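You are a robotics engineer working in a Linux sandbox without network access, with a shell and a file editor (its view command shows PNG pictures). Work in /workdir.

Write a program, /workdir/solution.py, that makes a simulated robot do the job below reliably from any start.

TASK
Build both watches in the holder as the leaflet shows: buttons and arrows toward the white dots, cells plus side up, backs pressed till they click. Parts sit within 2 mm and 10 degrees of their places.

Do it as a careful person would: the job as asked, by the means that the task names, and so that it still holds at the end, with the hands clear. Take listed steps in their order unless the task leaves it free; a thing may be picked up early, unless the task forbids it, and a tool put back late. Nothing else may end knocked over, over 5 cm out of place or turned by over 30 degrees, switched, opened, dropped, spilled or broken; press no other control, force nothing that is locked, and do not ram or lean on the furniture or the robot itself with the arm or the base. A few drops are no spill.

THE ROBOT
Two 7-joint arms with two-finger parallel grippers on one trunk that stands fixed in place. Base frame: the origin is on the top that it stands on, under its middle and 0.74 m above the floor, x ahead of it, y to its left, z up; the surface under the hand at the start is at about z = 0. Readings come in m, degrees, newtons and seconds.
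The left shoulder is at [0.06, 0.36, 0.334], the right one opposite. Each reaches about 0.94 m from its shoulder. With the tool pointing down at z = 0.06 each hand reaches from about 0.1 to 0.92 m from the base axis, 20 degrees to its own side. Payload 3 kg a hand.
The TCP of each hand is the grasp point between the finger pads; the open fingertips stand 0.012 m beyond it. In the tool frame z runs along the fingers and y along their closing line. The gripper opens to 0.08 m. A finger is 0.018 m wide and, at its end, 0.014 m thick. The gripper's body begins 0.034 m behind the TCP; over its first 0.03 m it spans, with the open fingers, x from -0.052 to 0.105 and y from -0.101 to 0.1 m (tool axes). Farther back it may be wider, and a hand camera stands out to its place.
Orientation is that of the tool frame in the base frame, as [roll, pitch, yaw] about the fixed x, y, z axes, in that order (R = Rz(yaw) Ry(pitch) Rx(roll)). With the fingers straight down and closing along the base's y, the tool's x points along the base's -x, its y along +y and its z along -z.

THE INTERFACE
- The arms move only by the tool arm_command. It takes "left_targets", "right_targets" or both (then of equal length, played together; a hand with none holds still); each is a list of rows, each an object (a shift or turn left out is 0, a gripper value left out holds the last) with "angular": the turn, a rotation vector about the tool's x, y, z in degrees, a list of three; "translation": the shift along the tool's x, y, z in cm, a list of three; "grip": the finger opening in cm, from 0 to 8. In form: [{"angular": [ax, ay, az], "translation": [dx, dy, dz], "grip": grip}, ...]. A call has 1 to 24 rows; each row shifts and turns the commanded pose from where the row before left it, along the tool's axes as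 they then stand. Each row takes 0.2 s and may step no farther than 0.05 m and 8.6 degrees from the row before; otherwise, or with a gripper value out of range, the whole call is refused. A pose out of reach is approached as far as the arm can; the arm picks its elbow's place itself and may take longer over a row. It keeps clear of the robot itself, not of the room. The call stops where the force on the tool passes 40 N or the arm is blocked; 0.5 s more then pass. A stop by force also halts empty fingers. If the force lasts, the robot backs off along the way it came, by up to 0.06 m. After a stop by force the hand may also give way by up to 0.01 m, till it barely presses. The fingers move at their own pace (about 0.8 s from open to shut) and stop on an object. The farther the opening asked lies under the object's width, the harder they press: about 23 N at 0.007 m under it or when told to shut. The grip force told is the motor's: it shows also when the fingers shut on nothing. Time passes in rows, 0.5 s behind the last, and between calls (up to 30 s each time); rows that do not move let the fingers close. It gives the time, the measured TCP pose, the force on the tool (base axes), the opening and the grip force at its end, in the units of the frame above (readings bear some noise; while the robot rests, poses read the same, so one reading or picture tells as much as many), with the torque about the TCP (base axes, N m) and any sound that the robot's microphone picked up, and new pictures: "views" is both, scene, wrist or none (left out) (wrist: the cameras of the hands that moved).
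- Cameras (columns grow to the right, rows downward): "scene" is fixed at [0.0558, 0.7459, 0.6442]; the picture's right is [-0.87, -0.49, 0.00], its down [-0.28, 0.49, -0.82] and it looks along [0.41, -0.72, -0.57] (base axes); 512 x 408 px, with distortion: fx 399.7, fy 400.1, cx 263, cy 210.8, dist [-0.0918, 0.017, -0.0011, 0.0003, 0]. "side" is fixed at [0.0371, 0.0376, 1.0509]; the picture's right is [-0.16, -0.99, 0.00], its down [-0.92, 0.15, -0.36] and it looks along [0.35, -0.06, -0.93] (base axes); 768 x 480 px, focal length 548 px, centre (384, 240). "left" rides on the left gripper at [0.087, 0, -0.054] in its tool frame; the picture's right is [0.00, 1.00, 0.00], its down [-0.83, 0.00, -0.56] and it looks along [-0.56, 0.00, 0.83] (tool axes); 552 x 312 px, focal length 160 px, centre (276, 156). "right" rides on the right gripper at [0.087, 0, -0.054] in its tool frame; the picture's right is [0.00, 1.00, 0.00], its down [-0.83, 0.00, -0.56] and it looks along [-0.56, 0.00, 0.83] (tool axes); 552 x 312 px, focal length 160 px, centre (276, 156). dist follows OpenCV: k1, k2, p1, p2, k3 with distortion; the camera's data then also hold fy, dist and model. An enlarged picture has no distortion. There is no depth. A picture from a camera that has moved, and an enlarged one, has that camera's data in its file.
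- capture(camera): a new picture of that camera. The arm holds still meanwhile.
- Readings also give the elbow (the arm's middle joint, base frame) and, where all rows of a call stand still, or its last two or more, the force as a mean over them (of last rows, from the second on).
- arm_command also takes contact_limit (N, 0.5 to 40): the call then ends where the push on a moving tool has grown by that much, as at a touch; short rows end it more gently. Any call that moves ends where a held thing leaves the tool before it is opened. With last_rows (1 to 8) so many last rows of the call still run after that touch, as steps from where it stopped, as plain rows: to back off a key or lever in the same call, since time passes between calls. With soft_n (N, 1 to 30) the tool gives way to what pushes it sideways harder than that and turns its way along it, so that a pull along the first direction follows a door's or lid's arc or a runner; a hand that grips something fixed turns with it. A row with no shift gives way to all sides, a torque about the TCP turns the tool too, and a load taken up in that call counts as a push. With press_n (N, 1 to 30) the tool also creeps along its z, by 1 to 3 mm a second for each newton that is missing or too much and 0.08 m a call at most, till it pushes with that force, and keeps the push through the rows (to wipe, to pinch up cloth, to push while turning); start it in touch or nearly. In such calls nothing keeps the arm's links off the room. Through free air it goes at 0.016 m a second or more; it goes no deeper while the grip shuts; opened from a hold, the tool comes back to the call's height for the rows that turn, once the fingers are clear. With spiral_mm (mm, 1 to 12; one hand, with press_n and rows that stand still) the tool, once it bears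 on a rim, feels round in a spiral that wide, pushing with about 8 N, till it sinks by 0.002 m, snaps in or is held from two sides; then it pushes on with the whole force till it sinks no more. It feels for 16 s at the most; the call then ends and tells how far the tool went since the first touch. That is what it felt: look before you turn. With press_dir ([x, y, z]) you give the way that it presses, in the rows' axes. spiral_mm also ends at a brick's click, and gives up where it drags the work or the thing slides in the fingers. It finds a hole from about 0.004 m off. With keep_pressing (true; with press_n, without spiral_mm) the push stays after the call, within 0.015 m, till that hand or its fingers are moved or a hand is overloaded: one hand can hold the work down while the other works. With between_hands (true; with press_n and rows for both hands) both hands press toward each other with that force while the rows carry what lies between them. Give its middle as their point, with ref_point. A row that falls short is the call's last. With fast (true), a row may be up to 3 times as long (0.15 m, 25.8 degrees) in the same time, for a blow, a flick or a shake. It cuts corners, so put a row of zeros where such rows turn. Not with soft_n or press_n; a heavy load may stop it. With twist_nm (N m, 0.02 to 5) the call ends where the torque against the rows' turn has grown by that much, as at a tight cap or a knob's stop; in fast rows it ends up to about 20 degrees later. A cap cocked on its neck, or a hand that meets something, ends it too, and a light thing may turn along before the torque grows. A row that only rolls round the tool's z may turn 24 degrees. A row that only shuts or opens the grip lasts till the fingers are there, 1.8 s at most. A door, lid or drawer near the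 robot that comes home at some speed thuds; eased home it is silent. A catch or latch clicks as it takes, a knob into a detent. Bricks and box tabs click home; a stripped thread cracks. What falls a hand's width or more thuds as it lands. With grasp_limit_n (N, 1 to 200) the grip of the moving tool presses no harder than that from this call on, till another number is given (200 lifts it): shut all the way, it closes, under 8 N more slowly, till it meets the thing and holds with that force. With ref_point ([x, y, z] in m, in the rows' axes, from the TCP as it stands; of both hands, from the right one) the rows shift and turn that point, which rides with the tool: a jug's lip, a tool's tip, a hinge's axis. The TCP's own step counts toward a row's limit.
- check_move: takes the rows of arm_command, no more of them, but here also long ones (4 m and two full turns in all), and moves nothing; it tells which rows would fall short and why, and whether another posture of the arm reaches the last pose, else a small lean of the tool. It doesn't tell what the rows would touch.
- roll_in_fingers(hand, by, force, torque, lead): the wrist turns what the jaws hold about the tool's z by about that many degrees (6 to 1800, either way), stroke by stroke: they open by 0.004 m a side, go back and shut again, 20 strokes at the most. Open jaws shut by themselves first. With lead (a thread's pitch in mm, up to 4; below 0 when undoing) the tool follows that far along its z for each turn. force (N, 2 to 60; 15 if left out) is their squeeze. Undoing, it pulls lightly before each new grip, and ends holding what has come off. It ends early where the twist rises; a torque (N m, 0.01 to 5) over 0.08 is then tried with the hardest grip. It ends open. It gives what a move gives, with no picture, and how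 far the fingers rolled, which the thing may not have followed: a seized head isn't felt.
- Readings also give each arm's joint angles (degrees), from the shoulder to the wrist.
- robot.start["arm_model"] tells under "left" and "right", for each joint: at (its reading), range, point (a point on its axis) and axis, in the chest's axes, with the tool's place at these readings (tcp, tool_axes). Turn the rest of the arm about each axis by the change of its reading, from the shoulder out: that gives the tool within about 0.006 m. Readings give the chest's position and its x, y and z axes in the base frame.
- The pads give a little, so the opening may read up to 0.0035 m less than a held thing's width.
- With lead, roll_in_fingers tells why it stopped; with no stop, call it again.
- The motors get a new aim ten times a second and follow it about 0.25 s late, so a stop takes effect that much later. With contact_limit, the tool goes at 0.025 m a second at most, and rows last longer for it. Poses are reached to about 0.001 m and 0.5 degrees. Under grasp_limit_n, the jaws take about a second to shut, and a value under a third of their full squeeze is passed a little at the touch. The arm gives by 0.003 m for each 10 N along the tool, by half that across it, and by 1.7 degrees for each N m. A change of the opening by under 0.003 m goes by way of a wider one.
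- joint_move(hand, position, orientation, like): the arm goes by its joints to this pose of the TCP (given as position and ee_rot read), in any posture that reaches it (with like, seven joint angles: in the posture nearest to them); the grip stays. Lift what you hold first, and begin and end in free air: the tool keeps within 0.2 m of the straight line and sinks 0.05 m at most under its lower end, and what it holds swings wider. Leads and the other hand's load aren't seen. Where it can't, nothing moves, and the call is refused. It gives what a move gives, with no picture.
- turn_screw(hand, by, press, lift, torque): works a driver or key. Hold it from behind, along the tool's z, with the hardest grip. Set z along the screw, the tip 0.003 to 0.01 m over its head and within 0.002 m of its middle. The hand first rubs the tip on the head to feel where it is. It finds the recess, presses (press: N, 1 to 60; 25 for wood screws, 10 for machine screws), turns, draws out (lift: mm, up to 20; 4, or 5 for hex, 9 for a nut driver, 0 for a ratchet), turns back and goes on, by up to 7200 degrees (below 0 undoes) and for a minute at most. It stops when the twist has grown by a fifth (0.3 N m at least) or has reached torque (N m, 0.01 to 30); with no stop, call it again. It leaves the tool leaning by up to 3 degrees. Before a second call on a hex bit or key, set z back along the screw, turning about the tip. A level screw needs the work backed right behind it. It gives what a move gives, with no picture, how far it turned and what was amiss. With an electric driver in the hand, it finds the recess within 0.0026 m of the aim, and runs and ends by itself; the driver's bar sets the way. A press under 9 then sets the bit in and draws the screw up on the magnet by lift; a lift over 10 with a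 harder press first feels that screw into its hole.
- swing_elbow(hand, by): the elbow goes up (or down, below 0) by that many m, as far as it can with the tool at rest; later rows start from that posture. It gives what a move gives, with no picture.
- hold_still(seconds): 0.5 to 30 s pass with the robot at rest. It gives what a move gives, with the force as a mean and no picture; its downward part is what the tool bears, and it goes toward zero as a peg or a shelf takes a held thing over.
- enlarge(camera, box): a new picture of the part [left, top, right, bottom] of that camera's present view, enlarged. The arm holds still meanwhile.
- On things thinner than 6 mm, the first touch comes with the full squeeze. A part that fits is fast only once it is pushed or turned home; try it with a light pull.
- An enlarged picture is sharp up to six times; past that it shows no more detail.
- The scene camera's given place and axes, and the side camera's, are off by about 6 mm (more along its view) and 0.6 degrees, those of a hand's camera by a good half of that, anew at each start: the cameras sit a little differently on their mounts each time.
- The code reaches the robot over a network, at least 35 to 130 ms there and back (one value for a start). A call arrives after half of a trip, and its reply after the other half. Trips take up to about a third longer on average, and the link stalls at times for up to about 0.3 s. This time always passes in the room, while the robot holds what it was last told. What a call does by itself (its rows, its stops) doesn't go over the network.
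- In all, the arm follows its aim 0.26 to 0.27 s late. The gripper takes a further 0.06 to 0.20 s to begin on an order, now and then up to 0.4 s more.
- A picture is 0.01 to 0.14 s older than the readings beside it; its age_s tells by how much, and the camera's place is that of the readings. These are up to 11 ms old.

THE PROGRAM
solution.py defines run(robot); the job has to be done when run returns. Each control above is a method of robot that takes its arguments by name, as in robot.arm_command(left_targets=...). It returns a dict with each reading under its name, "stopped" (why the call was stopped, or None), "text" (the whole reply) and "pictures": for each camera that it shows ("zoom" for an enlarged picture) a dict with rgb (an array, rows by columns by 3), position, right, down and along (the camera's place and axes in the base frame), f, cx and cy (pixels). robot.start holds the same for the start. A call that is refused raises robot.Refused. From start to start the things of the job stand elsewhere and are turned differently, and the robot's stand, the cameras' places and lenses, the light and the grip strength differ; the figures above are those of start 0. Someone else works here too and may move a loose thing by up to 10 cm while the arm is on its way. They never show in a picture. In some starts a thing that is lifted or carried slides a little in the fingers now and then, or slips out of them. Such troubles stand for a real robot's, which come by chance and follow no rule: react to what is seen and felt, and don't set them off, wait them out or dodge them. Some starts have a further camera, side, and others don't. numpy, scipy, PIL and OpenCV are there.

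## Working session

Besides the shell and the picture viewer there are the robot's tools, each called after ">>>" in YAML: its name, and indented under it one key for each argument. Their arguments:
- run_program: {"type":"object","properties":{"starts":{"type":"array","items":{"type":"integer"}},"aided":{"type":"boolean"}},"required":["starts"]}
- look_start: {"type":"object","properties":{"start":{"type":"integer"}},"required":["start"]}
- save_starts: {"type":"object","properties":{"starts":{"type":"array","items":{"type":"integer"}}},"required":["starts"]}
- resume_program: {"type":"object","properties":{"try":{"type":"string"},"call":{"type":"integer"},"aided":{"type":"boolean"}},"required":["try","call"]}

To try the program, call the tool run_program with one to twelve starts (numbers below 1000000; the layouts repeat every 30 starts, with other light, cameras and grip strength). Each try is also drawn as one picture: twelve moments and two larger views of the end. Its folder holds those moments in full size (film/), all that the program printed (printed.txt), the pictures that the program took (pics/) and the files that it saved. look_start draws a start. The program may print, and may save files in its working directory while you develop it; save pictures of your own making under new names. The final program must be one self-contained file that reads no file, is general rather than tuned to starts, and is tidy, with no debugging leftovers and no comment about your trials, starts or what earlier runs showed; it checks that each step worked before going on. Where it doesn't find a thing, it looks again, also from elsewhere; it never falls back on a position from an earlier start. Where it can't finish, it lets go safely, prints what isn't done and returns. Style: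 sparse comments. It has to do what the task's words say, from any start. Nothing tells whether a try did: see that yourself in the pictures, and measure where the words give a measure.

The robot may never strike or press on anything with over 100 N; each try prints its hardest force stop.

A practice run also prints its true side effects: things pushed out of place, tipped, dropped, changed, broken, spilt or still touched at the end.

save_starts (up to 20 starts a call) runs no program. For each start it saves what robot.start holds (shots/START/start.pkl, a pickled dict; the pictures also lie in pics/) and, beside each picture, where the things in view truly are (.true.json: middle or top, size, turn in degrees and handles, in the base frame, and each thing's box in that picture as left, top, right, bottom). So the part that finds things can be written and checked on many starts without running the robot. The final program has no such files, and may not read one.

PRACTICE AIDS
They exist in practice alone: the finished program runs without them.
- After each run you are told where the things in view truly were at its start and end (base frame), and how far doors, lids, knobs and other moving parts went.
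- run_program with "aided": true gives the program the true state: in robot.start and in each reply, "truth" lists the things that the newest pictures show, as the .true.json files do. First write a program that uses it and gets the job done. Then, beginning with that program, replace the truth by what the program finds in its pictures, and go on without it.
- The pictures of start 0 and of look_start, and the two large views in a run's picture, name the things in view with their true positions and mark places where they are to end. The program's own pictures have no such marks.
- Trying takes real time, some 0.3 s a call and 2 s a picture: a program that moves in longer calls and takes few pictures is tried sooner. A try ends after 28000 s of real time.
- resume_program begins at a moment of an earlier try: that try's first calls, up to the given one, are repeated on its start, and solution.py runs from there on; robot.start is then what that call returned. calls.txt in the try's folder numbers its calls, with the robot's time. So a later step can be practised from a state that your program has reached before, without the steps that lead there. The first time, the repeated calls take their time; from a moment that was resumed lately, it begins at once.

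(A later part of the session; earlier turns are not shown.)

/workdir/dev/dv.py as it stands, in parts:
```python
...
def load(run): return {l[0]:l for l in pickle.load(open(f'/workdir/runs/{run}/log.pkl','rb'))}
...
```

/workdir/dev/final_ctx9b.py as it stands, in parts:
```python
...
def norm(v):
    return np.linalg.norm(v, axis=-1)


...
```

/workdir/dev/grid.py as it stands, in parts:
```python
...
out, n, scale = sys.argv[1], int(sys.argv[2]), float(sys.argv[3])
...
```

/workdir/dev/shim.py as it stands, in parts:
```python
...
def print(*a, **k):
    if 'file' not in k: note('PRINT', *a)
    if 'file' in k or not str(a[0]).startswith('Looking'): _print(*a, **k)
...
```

>>> run_program:
  starts: [144,145,146,147,148,149,150,151,152,153,154,155]

```text
start 144: the program ran to its end; ended at 473 s after 361 calls; force stops 0; side effects: none; picture: runs/046_start144/film.png
truly, at the start (base frame, m): twin case holder middle [0.33, -0.058, 0.013], turned -24.0 degrees; teal watch shell middle [0.338, 0.176, 0.011], turned -82.0 degrees; green display board middle [0.358, -0.245, 0.014], turned -67.0 degrees; white spacer ring middle [0.292, -0.243, 0.015], turned -92.0 degrees; coin cell middle [0.23, -0.241, 0.015], turned -92.0 degrees; orange watch shell middle [0.164, 0.017, 0.007], turned 5.0 degrees; green display board middle [0.356, -0.313, 0.014], turned -112.0 degrees; white spacer ring middle [0.29, -0.311, 0.015], turned -92.0 degrees; coin cell middle [0.228, -0.309, 0.015], turned -52.0 degrees; steel back cover middle [0.338, 0.109, 0.015], turned -90.0 degrees; steel back cover middle [0.242, 0.109, 0.015], turned -90.0 degrees; watch leaflet middle [0.6, -0.064, 0.133], turned -94.0 degrees; movement tray middle [0.291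, -0.277, 0.006], turned -92.0 degrees; case tray middle [0.29, 0.145, 0.006], turned -90.0 degrees
truly, at the end (base frame, m): twin case holder middle [0.33, -0.058, 0.013], turned -24.0 degrees; teal watch shell middle [0.29, -0.04, 0.025], turned -24.0 degrees; green display board middle [0.371, -0.076, 0.022], turned -23.0 degrees; white spacer ring middle [0.372, -0.076, 0.026], turned -92.0 degrees; coin cell middle [0.289, -0.04, 0.026], turned -91.0 degrees; orange watch shell middle [0.373, -0.077, 0.025], turned -24.0 degrees; green display board middle [0.288, -0.04, 0.022], turned -24.0 degrees; white spacer ring middle [0.289, -0.04, 0.026], turned -92.0 degrees; coin cell middle [0.373, -0.076, 0.026], turned -52.0 degrees; steel back cover middle [0.372, -0.076, 0.033], turned -90.0 degrees; steel back cover middle [0.289, -0.04, 0.033], turned -90.0 degrees; movement tray middle [0.291, -0.277, 0.006], turned -92.0 degrees
Both watches are built.

start 145: the program ran to its end; ended at 378 s after 302 calls; force stops 0; side effects: none; picture: runs/046_start145/film.png
truly, at the start (base frame, m): twin case holder middle [0.364, 0.022, 0.013], turned -1.0 degrees; teal watch shell middle [0.425, 0.283, 0.011], turned 138.0 degrees; green display board middle [0.411, -0.154, 0.014], turned -69.0 degrees; white spacer ring middle [0.346, -0.15, 0.015], turned -94.0 degrees; coin cell middle [0.284, -0.146, 0.015], turned -94.0 degrees; orange watch shell middle [0.187, 0.114, 0.007], turned -110.0 degrees; green display board middle [0.407, -0.222, 0.014], turned -114.0 degrees; white spacer ring middle [0.341, -0.218, 0.015], turned -94.0 degrees; coin cell middle [0.279, -0.214, 0.015], turned -54.0 degrees; steel back cover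 middle [0.388, 0.209, 0.015], turned -90.0 degrees; steel back cover middle [0.292, 0.209, 0.015], turned -90.0 degrees; watch leaflet middle [0.642, -0.063, 0.133], turned -97.0 degrees; movement tray middle [0.343, -0.184, 0.006], turned -94.0 degrees; case tray middle [0.34, 0.245, 0.006], turned -90.0 degrees
truly, at the end (base frame, m): twin case holder middle [0.364, 0.022, 0.013], turned -1.0 degrees; teal watch shell middle [0.321, 0.024, 0.025], turned -2.0 degrees; green display board middle [0.409, 0.022, 0.022], turned -2.0 degrees; white spacer ring middle [0.32, 0.023, 0.026], turned -94.0 degrees; coin cell middle [0.32, 0.023, 0.026], turned -93.0 degrees; orange watch shell middle [0.411, 0.022, 0.025], turned -2.0 degrees; green display board middle [0.318, 0.024, 0.022], turned -1.0 degrees; white spacer ring middle [0.409, 0.022, 0.026], turned -95.0 degrees; coin cell middle [0.409, 0.021, 0.026], turned -54.0 degrees; steel back cover middle [0.41, 0.022, 0.033], turned -90.0 degrees; steel back cover middle [0.319, 0.024, 0.033], turned -90.0 degrees
Both watches are built.

start 146: the program ran to its end; ended at 477 s after 392 calls; force stops 0; side effects: none; picture: runs/046_start146/film.png
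truly, at the start (base frame, m): twin case holder middle [0.152, 0.067, 0.013], turned -180.0 degrees; teal watch shell middle [0.426, 0.076, 0.007], turned 6.0 degrees; green display board middle [0.365, -0.103, 0.014], turned -69.0 degrees; white spacer ring middle [0.299, -0.099, 0.015], turned -94.0 degrees; coin cell middle [0.237, -0.095, 0.015], turned -94.0 degrees; orange watch shell middle [0.275, 0.361, 0.011], turned 108.0 degrees; green display board middle [0.361, -0.17, 0.014], turned -114.0 degrees; white spacer ring middle [0.295, -0.167, 0.015], turned -94.0 degrees; coin cell middle [0.233, -0.163, 0.015], turned -54.0 degrees; steel back cover middle [0.343, 0.27, 0.015], turned -87.0 degrees; steel back cover middle [0.247, 0.265, 0.015], turned -87.0 degrees; watch leaflet middle [0.608, 0.092, 0.133], turned -90.0 degrees; movement tray middle [0.297, -0.133, 0.006], turned -94.0 degrees; case tray middle [0.293, 0.304, 0.006], turned -87.0 degrees
truly, at the end (base frame, m): twin case holder middle [0.152, 0.067, 0.013], turned -180.0 degrees; teal watch shell middle [0.196, 0.067, 0.025], turned -180.0 degrees; green display board middle [0.198, 0.067, 0.022], turned -179.0 degrees; white spacer ring middle [0.197, 0.067, 0.026], turned -94.0 degrees; coin cell middle [0.197, 0.067, 0.026], turned -94.0 degrees; orange watch shell middle [0.106, 0.067, 0.025], turned -179.0 degrees; green display board middle [0.108, 0.067, 0.022], turned -179.0 degrees; white spacer ring middle [0.107, 0.067, 0.026], turned -101.0 degrees; coin cell middle [0.107, 0.067, 0.026], turned -54.0 degrees; steel back cover middle [0.107, 0.067, 0.033], turned -139.0 degrees; steel back cover middle [0.197, 0.067, 0.033], turned -86.0 degrees; case tray middle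 [0.293, 0.304, 0.006], turned -87.0 degrees
Looking again: the back is not in the orange watch.
Both watches are built.

start 147: the program ran to its end; ended at 521 s after 416 calls; force stops 0; side effects: none; picture: runs/046_start147/film.png
truly, at the start (base frame, m): twin case holder middle [0.399, 0.125, 0.013], turned 41.0 degrees; teal watch shell middle [0.417, 0.479, 0.007], turned -155.0 degrees; green display board middle [0.402, -0.04, 0.014], turned -63.0 degrees; white spacer ring middle [0.337, -0.042, 0.015], turned -88.0 degrees; coin cell middle [0.275, -0.044, 0.015], turned -88.0 degrees; orange watch shell middle [0.242, 0.381, 0.011], turned 172.0 degrees; green display board middle [0.405, -0.107, 0.014], turned -108.0 degrees; white spacer ring middle [0.338, -0.11, 0.015], turned -88.0 degrees; coin cell middle [0.277, -0.112, 0.015], turned -48.0 degrees; steel back cover middle [0.385, 0.304, 0.015], turned -88.0 degrees; steel back cover middle [0.289, 0.301, 0.015], turned -88.0 degrees; watch leaflet middle [0.628, 0.098, 0.133], turned -95.0 degrees; movement tray middle [0.338, -0.076, 0.006], turned -88.0 degrees; case tray middle [0.336, 0.338, 0.006], turned -88.0 degrees
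truly, at the end (base frame, m): twin case holder middle [0.399, 0.125, 0.013], turned 41.0 degrees; teal watch shell middle [0.365, 0.097, 0.025], turned 41.0 degrees; green display board middle [0.364, 0.095, 0.022], turned 39.0 degrees; white spacer ring middle [0.365, 0.096, 0.026], turned -86.0 degrees; coin cell middle [0.365, 0.096, 0.026], turned -90.0 degrees; orange watch shell middle [0.433, 0.156, 0.025], turned 42.0 degrees; green display board middle [0.431, 0.154, 0.022], turned 39.0 degrees; white spacer ring middle [0.432, 0.154, 0.026], turned -92.0 degrees; coin cell middle [0.432, 0.155, 0.026], turned -51.0 degrees; steel back cover middle [0.432, 0.155, 0.033], turned -88.0 degrees; steel back cover middle [0.365, 0.096, 0.033], turned -89.0 degrees; case tray middle [0.336, 0.338, 0.006], turned -88.0 degrees
Both watches are built.

start 148: the program ran to its end; ended at 416 s after 339 calls; force stops 0; side effects: none; picture: runs/046_start148/film.png
truly, at the start (base frame, m): twin case holder middle [0.205, 0.019, 0.013], turned -25.0 degrees; teal watch shell middle [0.419, 0.054, 0.007], turned -80.0 degrees; green display board middle [0.401, -0.145, 0.014], turned -58.0 degrees; white spacer ring middle [0.336, -0.154, 0.015], turned -83.0 degrees; coin cell middle [0.275, -0.162, 0.015], turned -83.0 degrees; orange watch shell middle [0.382, 0.419, 0.007], turned -14.0 degrees; green display board middle [0.411, -0.212, 0.014], turned -103.0 degrees; white spacer ring middle [0.345, -0.221, 0.015], turned -83.0 degrees; coin cell middle [0.284, -0.23, 0.015], turned -43.0 degrees; steel back cover middle [0.388, 0.209, 0.015], turned -90.0 degrees; steel back cover middle [0.292, 0.209, 0.015], turned -90.0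 degrees; watch leaflet middle [0.622, -0.07, 0.133], turned -98.0 degrees; movement tray middle [0.341, -0.188, 0.006], turned -83.0 degrees; case tray middle [0.34, 0.245, 0.006], turned -90.0 degrees
truly, at the end (base frame, m): twin case holder middle [0.205, 0.019, 0.013], turned -25.0 degrees; teal watch shell middle [0.165, 0.036, 0.025], turned -28.0 degrees; green display board middle [0.245, 0.001, 0.022], turned -25.0 degrees; white spacer ring middle [0.246, 0.001, 0.026], turned -82.0 degrees; coin cell middle [0.246, 0.0, 0.026], turned -83.0 degrees; orange watch shell middle [0.248, 0.0, 0.025], turned -25.0 degrees; green display board middle [0.163, 0.037, 0.022], turned -28.0 degrees; white spacer ring middle [0.164, 0.037, 0.026], turned -91.0 degrees; coin cell middle [0.164, 0.037, 0.026], turned -79.0 degrees; steel back cover middle [0.164, 0.037, 0.033], turned -88.0 degrees; steel back cover middle [0.246, 0.0, 0.033], turned -90.0 degrees
Both watches are built.

start 149: the program ran to its end; ended at 707 s after 540 calls; force stops 0; side effects: none; picture: runs/046_start149/film.png
truly, at the start (base frame, m): twin case holder middle [0.333, 0.02, 0.013], turned 161.0 degrees; teal watch shell middle [0.443, 0.129, 0.007], turned 13.0 degrees; green display board middle [0.406, -0.15, 0.014], turned -65.0 degrees; white spacer ring middle [0.34, -0.151, 0.015], turned -90.0 degrees; coin cell middle [0.278, -0.151, 0.015], turned -90.0 degrees; orange watch shell middle [0.42, 0.297, 0.011], turned 33.0 degrees; green display board middle [0.406, -0.218, 0.014], turned -110.0 degrees; white spacer ring middle [0.34, -0.219, 0.015], turned -90.0 degrees; coin cell middle [0.278, -0.219, 0.015], turned -50.0 degrees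; steel back cover middle [0.388, 0.209, 0.015], turned -90.0 degrees; steel back cover middle [0.292, 0.209, 0.015], turned -90.0 degrees; watch leaflet middle [0.62, 0.088, 0.133], turned -99.0 degrees; movement tray middle [0.34, -0.185, 0.006], turned -90.0 degrees; case tray middle [0.34, 0.245, 0.006], turned -90.0 degrees
truly, at the end (base frame, m): twin case holder middle [0.333, 0.02, 0.013], turned 161.0 degrees; teal watch shell middle [0.374, 0.005, 0.025], turned 161.0 degrees; green display board middle [0.377, 0.004, 0.022], turned 161.0 degrees; white spacer ring middle [0.375, 0.004, 0.026], turned -89.0 degrees; coin cell middle [0.375, 0.004, 0.026], turned -90.0 degrees; orange watch shell middle [0.289, 0.035, 0.025], turned 161.0 degrees; green display board middle [0.292, 0.034, 0.022], turned 161.0 degrees; white spacer ring middle [0.291, 0.034, 0.026], turned -89.0 degrees; coin cell middle [0.291, 0.034, 0.026], turned -49.0 degrees; steel back cover middle [0.376, 0.004, 0.033], turned -95.0 degrees; steel back cover middle [0.29, 0.034, 0.033], turned 157.0 degrees
Looking again: the right hand did not get through: stopped in row 8 (right hand): the held thing left the tool; the commanded pose is now the measured one.
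Looking again: the right hand did not get through: stopped in row 8 (right hand): the held thing left the tool; the commanded pose is now the measured one.
Looking again: the left hand did not get through: stopped in row 6 (left hand): the held thing left the tool; the commanded pose is now the measured one.
Both watches are built.

start 150: the program ran to its end; ended at 447 s after 355 calls; force stops 0; side effects: none; picture: runs/046_start150/film.png
truly, at the start (base frame, m): twin case holder middle [0.314, 0.032, 0.013], turned 43.0 degrees; teal watch shell middle [0.386, 0.271, 0.011], turned -81.0 degrees; green display board middle [0.411, -0.147, 0.014], turned -67.0 degrees; white spacer ring middle [0.345, -0.146, 0.015], turned -92.0 degrees; coin cell middle [0.283, -0.144, 0.015], turned -92.0 degrees; orange watch shell middle [0.317, 0.356, 0.007], turned -90.0 degrees; green display board middle [0.41, -0.215, 0.014], turned -112.0 degrees; white spacer ring middle [0.343, -0.214, 0.015], turned -92.0 degrees; coin cell middle [0.281, -0.212, 0.015], turned -52.0 degrees; steel back cover middle [0.387, 0.204, 0.015], turned -89.0 degrees; steel back cover middle [0.291, 0.203, 0.015], turned -89.0 degrees; watch leaflet middle [0.622, -0.09, 0.133], turned -94.0 degrees; movement tray middle [0.344, -0.18, 0.006], turned -92.0 degrees
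truly, at the end (base frame, m): twin case holder middle [0.314, 0.032, 0.013], turned 43.0 degrees; teal watch shell middle [0.282, 0.002, 0.025], turned 43.0 degrees; green display board middle [0.28, 0.0, 0.022], turned 44.0 degrees; white spacer ring middle [0.281, 0.001, 0.026], turned -91.0 degrees; coin cell middle [0.281, 0.001, 0.026], turned -92.0 degrees; orange watch shell middle [0.348, 0.064, 0.025], turned 43.0 degrees; green display board middle [0.346, 0.062, 0.022], turned 43.0 degrees; white spacer ring middle [0.347, 0.063, 0.026], turned -92.0 degrees; coin cell middle [0.347, 0.062, 0.026], turned -51.0 degrees; steel back cover middle [0.347, 0.063, 0.033], turned -89.0 degrees; steel back cover middle [0.281, 0.002, 0.033], turned -90.0 degrees
Both watches are built.

start 151: the program ran to its end; ended at 475 s after 377 calls; force stops 0; side effects: none; picture: runs/046_start151/film.png
truly, at the start (base frame, m): twin case holder middle [0.115, 0.145, 0.013], turned 133.0 degrees; teal watch shell middle [0.325, 0.096, 0.007], turned 77.0 degrees; green display board middle [0.365, -0.056, 0.014], turned -68.0 degrees; white spacer ring middle [0.3, -0.054, 0.015], turned -93.0 degrees; coin cell middle [0.238, -0.051, 0.015], turned -93.0 degrees; orange watch shell middle [0.368, 0.19, 0.007], turned 18.0 degrees; green display board middle [0.363, -0.124, 0.014], turned -113.0 degrees; white spacer ring middle [0.296, -0.122, 0.015], turned -93.0 degrees; coin cell middle [0.234, -0.118, 0.015], turned -53.0 degrees; steel back cover middle [0.338, 0.309, 0.015], turned -90.0 degrees; steel back cover middle [0.242, 0.309, 0.015], turned -90.0 degrees; watch leaflet middle [0.576, 0.052, 0.133], turned -86.0 degrees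; case tray middle [0.29, 0.345, 0.006], turned -90.0 degrees
truly, at the end (base frame, m): twin case holder middle [0.115, 0.145, 0.013], turned 133.0 degrees; teal watch shell middle [0.145, 0.114, 0.025], turned 134.0 degrees; green display board middle [0.146, 0.112, 0.022], turned 133.0 degrees; white spacer ring middle [0.146, 0.112, 0.026], turned -89.0 degrees; coin cell middle [0.146, 0.112, 0.026], turned -73.0 degrees; orange watch shell middle [0.083, 0.179, 0.025], turned 134.0 degrees; green display board middle [0.084, 0.177, 0.022], turned 134.0 degrees; white spacer ring middle [0.083, 0.177, 0.026], turned -53.0 degrees; coin cell middle [0.084, 0.177, 0.026], turned 25.0 degrees; steel back cover middle [0.146, 0.113, 0.033], turned -94.0 degrees; steel back cover middle [0.083, 0.178, 0.033], turned -98.0 degrees; case tray middle [0.29, 0.345, 0.006], turned -90.0 degrees
Looking again: the shell is not where it was.
Both watches are built.

start 152: the program ran to its end; ended at 429 s after 341 calls; force stops 0; side effects: none; picture: runs/046_start152/film.png
truly, at the start (base frame, m): twin case holder middle [0.355, -0.088, 0.013], turned 175.0 degrees; teal watch shell middle [0.38, 0.235, 0.011], turned -164.0 degrees; green display board middle [0.356, -0.2, 0.014], turned -65.0 degrees; white spacer ring middle [0.29, -0.201, 0.015], turned -90.0 degrees; coin cell middle [0.228, -0.201, 0.015], turned -90.0 degrees; orange watch shell middle [0.419, 0.023, 0.007], turned -167.0 degrees; green display board middle [0.357, -0.268, 0.014], turned -110.0 degrees; white spacer ring middle [0.29, -0.269, 0.015], turned -90.0 degrees; coin cell middle [0.228, -0.269, 0.015], turned -50.0 degrees; steel back cover middle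 [0.351, 0.158, 0.015], turned -90.0 degrees; steel back cover middle [0.255, 0.159, 0.015], turned -90.0 degrees; watch leaflet middle [0.586, -0.052, 0.133], turned -94.0 degrees; movement tray middle [0.29, -0.235, 0.006], turned -90.0 degrees
truly, at the end (base frame, m): twin case holder middle [0.355, -0.088, 0.013], turned 175.0 degrees; teal watch shell middle [0.398, -0.091, 0.025], turned 175.0 degrees; green display board middle [0.401, -0.092, 0.022], turned 176.0 degrees; white spacer ring middle [0.309, -0.085, 0.026], turned -80.0 degrees; coin cell middle [0.309, -0.085, 0.026], turned -80.0 degrees; orange watch shell middle [0.308, -0.085, 0.025], turned 179.0 degrees; green display board middle [0.311, -0.085, 0.022], turned -178.0 degrees; white spacer ring middle [0.4, -0.091, 0.026], turned -86.0 degrees; coin cell middle [0.4, -0.091, 0.026], turned 90.0 degrees; steel back cover middle [0.31, -0.085, 0.033], turned -84.0 degrees; steel back cover middle [0.399, -0.092, 0.033], turned -116.0 degrees
Both watches are built.

start 153: the program ran to its end; ended at 422 s after 311 calls; force stops 0; side effects: none; picture: runs/046_start153/film.png
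truly, at the start (base frame, m): twin case holder middle [0.368, 0.017, 0.013], turned -111.0 degrees; teal watch shell middle [0.278, 0.396, 0.007], turned 62.0 degrees; green display board middle [0.406, -0.15, 0.014], turned -65.0 degrees; white spacer ring middle [0.34, -0.151, 0.015], turned -90.0 degrees; coin cell middle [0.278, -0.151, 0.015], turned -90.0 degrees; orange watch shell middle [0.425, 0.369, 0.007], turned 82.0 degrees; green display board middle [0.406, -0.218, 0.014], turned -110.0 degrees; white spacer ring middle [0.34, -0.219, 0.015], turned -90.0 degrees; coin cell middle [0.278, -0.219, 0.015], turned -50.0 degrees; steel back cover middle [0.388, 0.209, 0.015], turned -90.0 degrees; steel back cover middle [0.292, 0.209, 0.015], turned -90.0 degrees; watch leaflet middle [0.624, 0.05, 0.133], turned -82.0 degrees; movement tray middle [0.34, -0.185, 0.006], turned -90.0 degrees; case tray middle [0.34, 0.245, 0.006], turned -90.0 degrees
truly, at the end (base frame, m): twin case holder middle [0.368, 0.017, 0.013], turned -111.0 degrees; teal watch shell middle [0.384, 0.057, 0.025], turned -111.0 degrees; green display board middle [0.353, -0.024, 0.022], turned -112.0 degrees; white spacer ring middle [0.352, -0.025, 0.026], turned -92.0 degrees; coin cell middle [0.352, -0.026, 0.026], turned -94.0 degrees; orange watch shell middle [0.352, -0.026, 0.025], turned -110.0 degrees; green display board middle [0.386, 0.06, 0.022], turned -110.0 degrees; white spacer ring middle [0.385, 0.059, 0.026], turned -90.0 degrees; coin cell middle [0.385, 0.059, 0.026], turned -50.0 degrees; steel back cover middle [0.385, 0.058, 0.033], turned -90.0 degrees; steel back cover middle [0.352, -0.025, 0.033], turned -90.0 degrees
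Both watches are built.

start 154: the program ran to its end; ended at 458 s after 391 calls; force stops 0; side effects: none; picture: runs/046_start154/film.png
truly, at the start (base frame, m): twin case holder middle [0.223, 0.082, 0.013], turned 14.0 degrees; teal watch shell middle [0.394, 0.101, 0.007], turned -18.0 degrees; green display board middle [0.355, -0.05, 0.014], turned -65.0 degrees; white spacer ring middle [0.29, -0.051, 0.015], turned -90.0 degrees; coin cell middle [0.228, -0.051, 0.015], turned -90.0 degrees; orange watch shell middle [0.124, 0.19, 0.007], turned 52.0 degrees; green display board middle [0.356, -0.118, 0.014], turned -110.0 degrees; white spacer ring middle [0.29, -0.119, 0.015], turned -90.0 degrees; coin cell middle [0.228, -0.119, 0.015], turned -50.0 degrees; steel back cover middle [0.34, 0.32, 0.015], turned -87.0 degrees; steel back cover middle [0.245, 0.315, 0.015], turned -87.0 degrees; watch leaflet middle [0.57, 0.052, 0.133], turned -93.0 degrees; case tray middle [0.291, 0.353, 0.006], turned -87.0 degrees; movement tray middle [0.29, -0.085, 0.006], turned -90.0 degrees
truly, at the end (base frame, m): twin case holder middle [0.223, 0.082, 0.013], turned 14.0 degrees; teal watch shell middle [0.181, 0.071, 0.025], turned 15.0 degrees; green display board middle [0.265, 0.093, 0.022], turned 15.0 degrees; white spacer ring middle [0.267, 0.093, 0.026], turned -87.0 degrees; coin cell middle [0.179, 0.07, 0.026], turned -91.0 degrees; orange watch shell middle [0.268, 0.093, 0.025], turned 15.0 degrees; green display board middle [0.178, 0.07, 0.022], turned 13.0 degrees; white spacer ring middle [0.179, 0.071, 0.026], turned -91.0 degrees; coin cell middle [0.267, 0.092, 0.026], turned -47.0 degrees; steel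 back cover middle [0.18, 0.071, 0.033], turned -78.0 degrees; steel back cover middle [0.267, 0.093, 0.033], turned -87.0 degrees; case tray middle [0.291, 0.353, 0.006], turned -87.0 degrees
Both watches are built.

start 155: the program ran to its end; ended at 457 s after 368 calls; force stops 0; side effects: none; picture: runs/046_start155/film.png
truly, at the start (base frame, m): twin case holder middle [0.271, -0.006, 0.013], turned 5.0 degrees; teal watch shell middle [0.41, 0.432, 0.007], turned -10.0 degrees; green display board middle [0.402, -0.141, 0.014], turned -64.0 degrees; white spacer ring middle [0.336, -0.143, 0.015], turned -89.0 degrees; coin cell middle [0.274, -0.144, 0.015], turned -89.0 degrees; orange watch shell middle [0.288, 0.392, 0.007], turned 115.0 degrees; green display board middle [0.403, -0.209, 0.014], turned -109.0 degrees; white spacer ring middle [0.337, -0.211, 0.015], turned -89.0 degrees; coin cell middle [0.275, -0.211, 0.015], turned -49.0 degrees; steel back cover middle [0.388, 0.209, 0.015], turned -90.0 degrees; steel back cover middle [0.292, 0.209, 0.015], turned -90.0 degrees; watch leaflet middle [0.651, 0.064, 0.133], turned -93.0 degrees; movement tray middle [0.337, -0.177, 0.006], turned -89.0 degrees
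truly, at the end (base frame, m): twin case holder middle [0.271, -0.006, 0.013], turned 5.0 degrees; teal watch shell middle [0.227, -0.01, 0.025], turned 6.0 degrees; green display board middle [0.314, -0.001, 0.022], turned 6.0 degrees; white spacer ring middle [0.315, -0.001, 0.026], turned -89.0 degrees; coin cell middle [0.226, -0.009, 0.026], turned -92.0 degrees; orange watch shell middle [0.317, -0.001, 0.025], turned 5.0 degrees; green display board middle [0.225, -0.01, 0.022], turned 5.0 degrees; white spacer ring middle [0.226, -0.009, 0.026], turned -91.0 degrees; coin cell middle [0.315, -0.002, 0.026], turned -52.0 degrees; steel back cover middle [0.226, -0.01, 0.033], turned -90.0 degrees; steel back cover middle [0.315, -0.001, 0.033], turned -90.0 degrees
Both watches are built.
```

```bash
cd /workdir
cat > view/chk.py <<'EOF'
import numpy as np
# holder x,y,yaw | shells(teal, orange) x,y,yaw | boards x,y,yaw | rings | cells | backs
D={
144:"330 -58 -24|290 -40 -24;373 -77 -24|371 -76 -23;288 -40 -24|372 -76;289 -40|289 -40;373 -76|372 -76;289 -40",
145:"364 22 -1|321 24 -2;411 22 -2|409 22 -2;318 24 -1|320 23;409 22|320 23;409 21|410 22;319 24",
146:"152 67 -180|196 67 -180;106 67 -179|198 67 -179;108 67 -179|197 67;107 67|197 67;107 67|107 67;197 67",
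147:"399 125 41|365 97 41;433 156 42|364 95 39;431 154 39|365 96;432 154|365 96;432 155|432 155;365 96",
148:"205 19 -25|165 36 -28;248 0 -25|245 1 -25;163 37 -28|246 1;164 37|246 0;164 37|164 37;246 0",
149:"333 20 161|374 5 161;289 35 161|377 4 161;292 34 161|375 4;291 34|375 4;291 34|376 4;290 34",
150:"314 32 43|282 2 43;348 64 43|280 0 44;346 62 43|281 1;347 63|281 1;347 62|347 63;281 2",
151:"115 145 133|145 114 134;83 179 134|146 112 133;84 177 134|146 112;83 177|146 112;84 177|146 113;83 178",
152:"355 -88 175|398 -91 175;308 -85 179|401 -92 176;311 -85 -178|309 -85;400 -91|309 -85;400 -91|310 -85;399 -92",
153:"368 17 -111|384 57 -111;352 -26 -110|353 -24 -112;386 60 -110|352 -25;385 59|352 -26;385 59|385 58;352 -25",
154:"223 82 14|181 71 15;268 93 15|265 93 15;178 70 13|267 93;179 71|179 70;267 92|180 71;267 93",
155:"271 -6 5|227 -10 6;317 -1 5|314 -1 6;225 -10 5|315 -1;226 -9|226 -9;315 -2|226 -10;315 -1"}
for k,s in D.items():
    g=[[np.array(x.split(),float) for x in f.split(';')] for f in s.split('|')]
    h=g[0][0]; u=np.array([np.cos(np.radians(h[2])),np.sin(np.radians(h[2]))]); out=[]; yaws=[]
    for name,dx,items in zip(('shell','board','ring','cell','back'),(1.3,-1.15,0,0,0),g[1:]):
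        sides=[]; e=[]
        for it in items:
            p=it[:2]-dx*u-h[:2]; side=np.sign(p@u); sides.append(side); e.append(np.linalg.norm(p-45*side*u))
            if len(it)>2: yaws.append(abs((it[2]-h[2]+180)%360-180))
        assert sorted(sides)==[-1,1] and (name!='shell' or sides==[-1,1])
        out.append(f'{name} {max(e):.1f}')
    print(k,*out,'yaw',max(yaws))
EOF
python view/chk.py; python dev/fine.py 046_start152 0.355 -0.088 175; ls runs/046_start146/pics/*.png | wc -l; cat dev/grid.py
```

```text
144 shell 0.7 board 1.0 ring 0.9 cell 1.9 back 0.9 yaw 1.0
145 shell 1.4 board 1.4 ring 1.0 cell 1.0 back 1.3 yaw 1.0
146 shell 0.3 board 0.2 ring 0.0 cell 0.0 back 0.0 yaw 1.0
147 shell 1.2 board 1.1 ring 1.1 cell 1.1 back 1.1 yaw 2.0
148 shell 1.5 board 1.5 ring 1.0 cell 1.0 back 1.0 yaw 3.0
149 shell 0.8 board 1.0 ring 1.5 cell 1.5 back 1.4 yaw 0.0
150 shell 0.4 board 0.6 ring 0.3 cell 0.7 back 0.7 yaw 1.0
151 shell 1.0 board 1.1 ring 1.6 cell 1.0 back 1.3 yaw 1.0
152 shell 1.4 board 0.9 ring 1.5 cell 1.5 back 0.9 yaw 7.0
153 shell 0.9 board 1.5 ring 0.9 cell 1.0 back 1.3 yaw 1.0
154 shell 0.6 board 0.9 ring 0.4 cell 1.2 back 0.7 yaw 1.0
155 shell 1.0 board 1.4 ring 1.4 cell 0.9 back 1.4 yaw 1.0
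1 238 cell-shell [-0.07 -0.09  6.  ] 0.98 0.95 [ 0.08 -0.12  5.81]
1 289 cell-shell [-0.1  -0.15  6.  ] 0.93 0.73 [-0.08 -0.17  5.96]
1 306 back-pad [-0.14  1.06 13.61] 0.97 0.91
1 309 back-pad [-0.09  0.97 13.54] 0.97 0.87
1 317 back-pad [ 0.3   0.8  12.65] 0.99 0.84
1 318 back-pad [ 0.31  0.81 12.64] 0.99 0.83
1 321 back-pad [ 0.52  0.49 12.12] 0.94 0.85
1 333 back-pad [-0.04 -0.45 12.14] 0.97 0.81
-1 275 cell-shell [0.32 0.05 6.  ] 1.0 0.95 [ 0.49 -0.02  5.78]
-1 350 cell-shell [0.4  0.18 6.  ] 1.12 0.85 [0.57 0.25 5.78]
-1 358 back-pad [ 0.16  0.32 13.52] 0.98 0.9
-1 361 back-pad [ 0.13  0.3  13.53] 0.99 0.89
-1 368 back-pad [ 0.91  0.14 12.13] 0.99 0.89
-1 369 back-pad [ 0.91  0.15 12.14] 0.99 0.93
-1 372 back-pad [ 0.92 -0.24 12.53] 0.98 0.92
-1 380 back-pad [-0.09  0.11 12.09] 0.96 0.9
137
import sys, cv2, numpy as np
out, n, scale = sys.argv[1], int(sys.argv[2]), float(sys.argv[3])
l=[cv2.imread(f) for f in sys.argv[4:]]
l=[cv2.resize(i,None,fx=scale,fy=scale,interpolation=cv2.INTER_CUBIC if scale>1 else cv2.INTER_AREA) for i in l]
h=max(i.shape[0] for i in l); w=max(i.shape[1] for i in l)
l=[cv2.copyMakeBorder(i,0,h-i.shape[0]+2,0,w-i.shape[1]+2,cv2.BORDER_CONSTANT) for i in l]
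while len(l)%n: l.append(np.zeros_like(l[0]))
cv2.imwrite(out,np.vstack([np.hstack(l[i:i+n]) for i in range(0,len(l),n)]))
```

View /workdir/runs/046_start149/film.png

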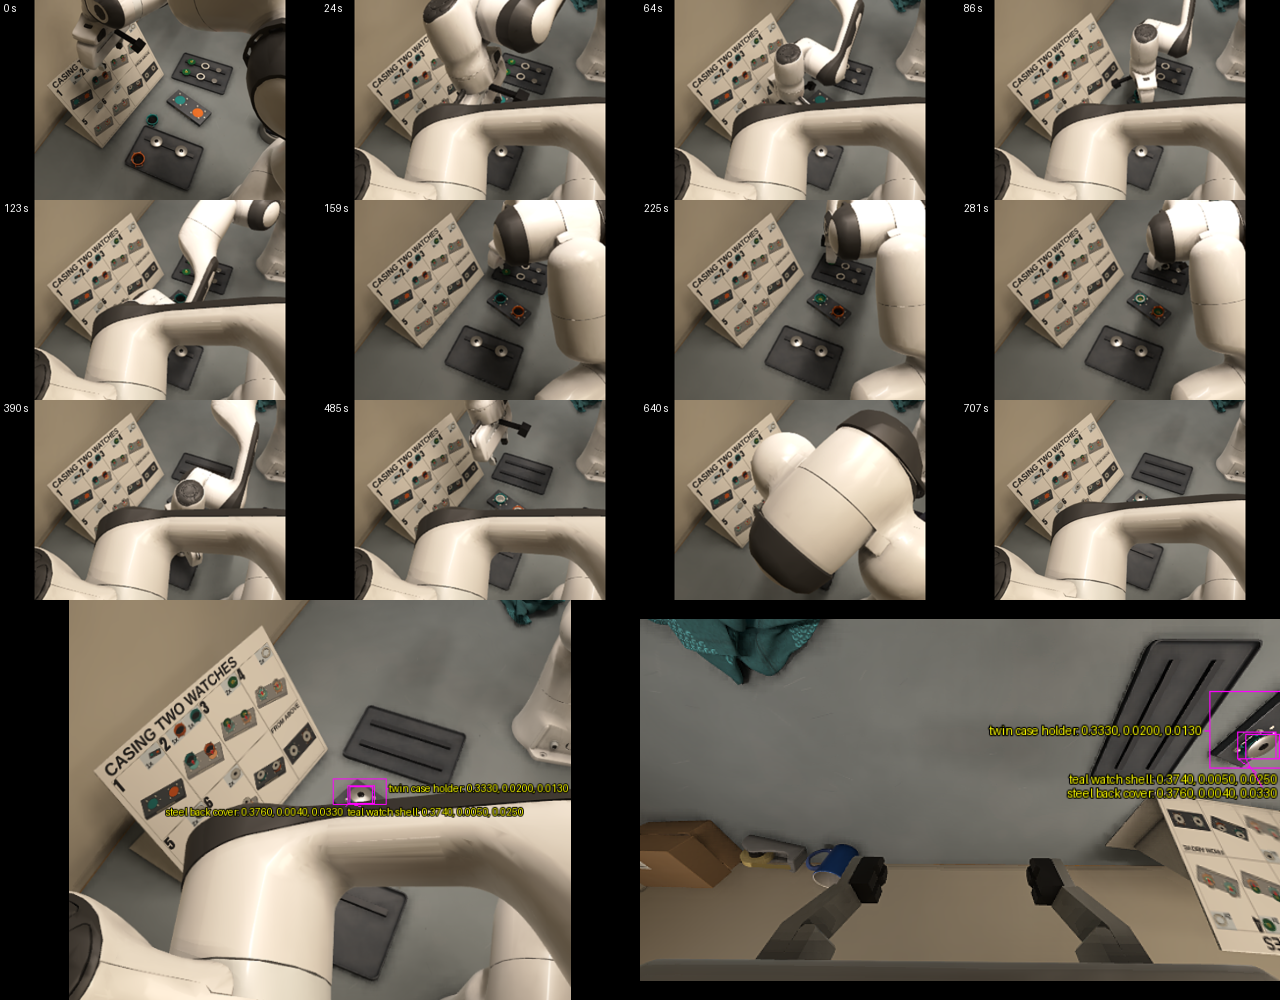

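```bash
cd /workdir && ls runs/046_start146/pics/*.png | sed 's/.*\///; s/_zoom.png//' | tail -52 | tr '\n' ' '; echo; python - <<'EOF'
import json,glob
fs=sorted(glob.glob('runs/046_start146/pics/*_zoom.json'))[-52:]
for f in fs:
    j=json.load(open(f)); print(f[-13:-10], [round(x*1000) for x in j['position']], round(j['f']), end=' | ')
EOF
```

```text
283 287 290 297 299 305 308 311 313 316 319 326 327 332 334 338 343 349 350 351 352 353 354 355 356 359 360 361 362 363 366 367 368 369 370 371 372 373 374 375 380 382 386 389 391 400 403 406 413 414 421 433 
283 [20, 73, 104] 650 | 287 [21, 74, 99] 692 | 290 [22, 74, 129] 556 | 297 [171, 220, 127] 647 | 299 [171, 223, 88] 759 | 305 [172, 221, 128] 687 | 308 [122, 24, 130] 434 | 311 [122, 23, 102] 569 | 313 [122, 23, 98] 603 | 316 [123, 23, 128] 544 | 319 [123, 23, 128] 544 | 326 [123, 23, 123] 533 | 327 [123, 23, 123] 533 | 332 [283, 209, 127] 633 | 334 [281, 210, 88] 745 | 338 [279, 209, 127] 686 | 343 [40, 71, 128] 459 | 349 [185, 83, 412] 403 | 350 [185, 83, 412] 403 | 351 [185, 83, 412] 403 | 352 [185, 83, 412] 403 | 353 [185, 83, 412] 963 | 354 [185, 83, 412] 963 | 355 [185, 83, 412] 963 | 356 [185, 83, 412] 963 | 359 [256, 274, 405] 403 | 360 [256, 274, 405] 403 | 361 [256, 274, 406] 403 | 362 [256, 274, 406] 403 | 363 [256, 274, 406] 963 | 366 [257, -150, 412] 403 | 367 [257, -150, 412] 403 | 368 [257, -150, 412] 403 | 369 [257, -150, 412] 403 | 370 [257, -150, 412] 963 | 371 [257, -150, 412] 963 | 372 [257, -150, 412] 963 | 373 [257, -150, 412] 963 | 374 [257, -150, 412] 963 | 375 [257, -150, 412] 963 | 380 [152, 93, 126] 659 | 382 [152, 96, 76] 736 | 386 [149, 94, 128] 696 | 389 [22, 58, 129] 424 | 391 [19, 59, 102] 556 | 400 [19, 59, 97] 603 | 403 [18, 59, 127] 550 | 406 [20, 60, 128] 547 | 413 [21, 59, 122]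 531 | 414 [21, 59, 122] 533 | 421 [156, 139, 124] 568 | 433 [160, 140, 122] 582 | 
```

```bash
cd /workdir && P=runs/046_start146/pics; python dev/grid.py view/a.png 3 0.75 runs/046_start152/pics/275_zoom.png runs/046_start152/pics/238_zoom.png $P/334_zoom.png $P/338_zoom.png $P/343_zoom.png $P/353_zoom.png $P/380_zoom.png $P/386_zoom.png $P/433_zoom.png; sed -n '300,316p' runs/046_start146/calls.txt | tr '\n' ';'
```

```text
300 366.2 s enlarge;301 366.4 s check_move;302 369.6 s arm_command;303 370.8 s arm_command;304 372.0 s arm_command;305 372.0 s enlarge;306 378.3 s arm_command;307 379.7 s arm_command;308 379.8 s check_move;309 382.3 s arm_command;310 382.4 s enlarge;311 382.4 s enlarge;312 382.5 s enlarge;313 382.6 s enlarge;314 383.1 s enlarge;315 384.2 s enlarge;316 385.0 s enlarge;
```

View /workdir/view/a.png

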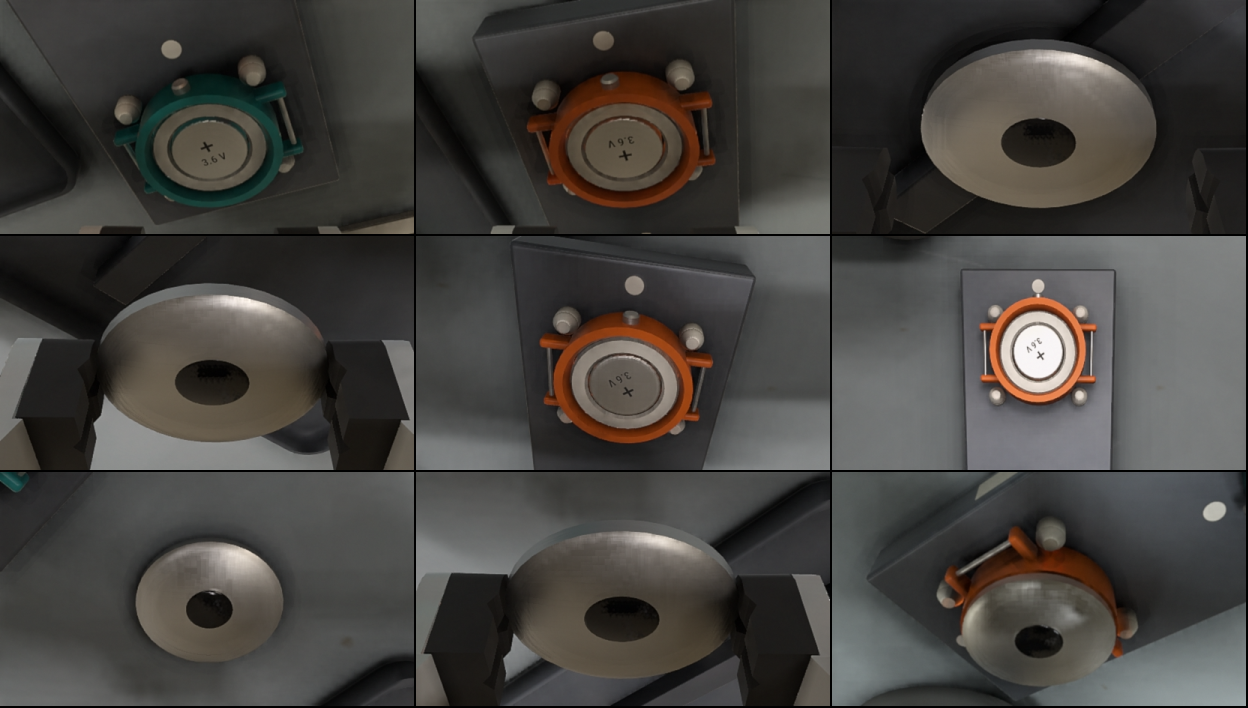

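```bash
cd /workdir; cmp solution.py dev/final_ctx9b.py
```

```text
(no output)
```

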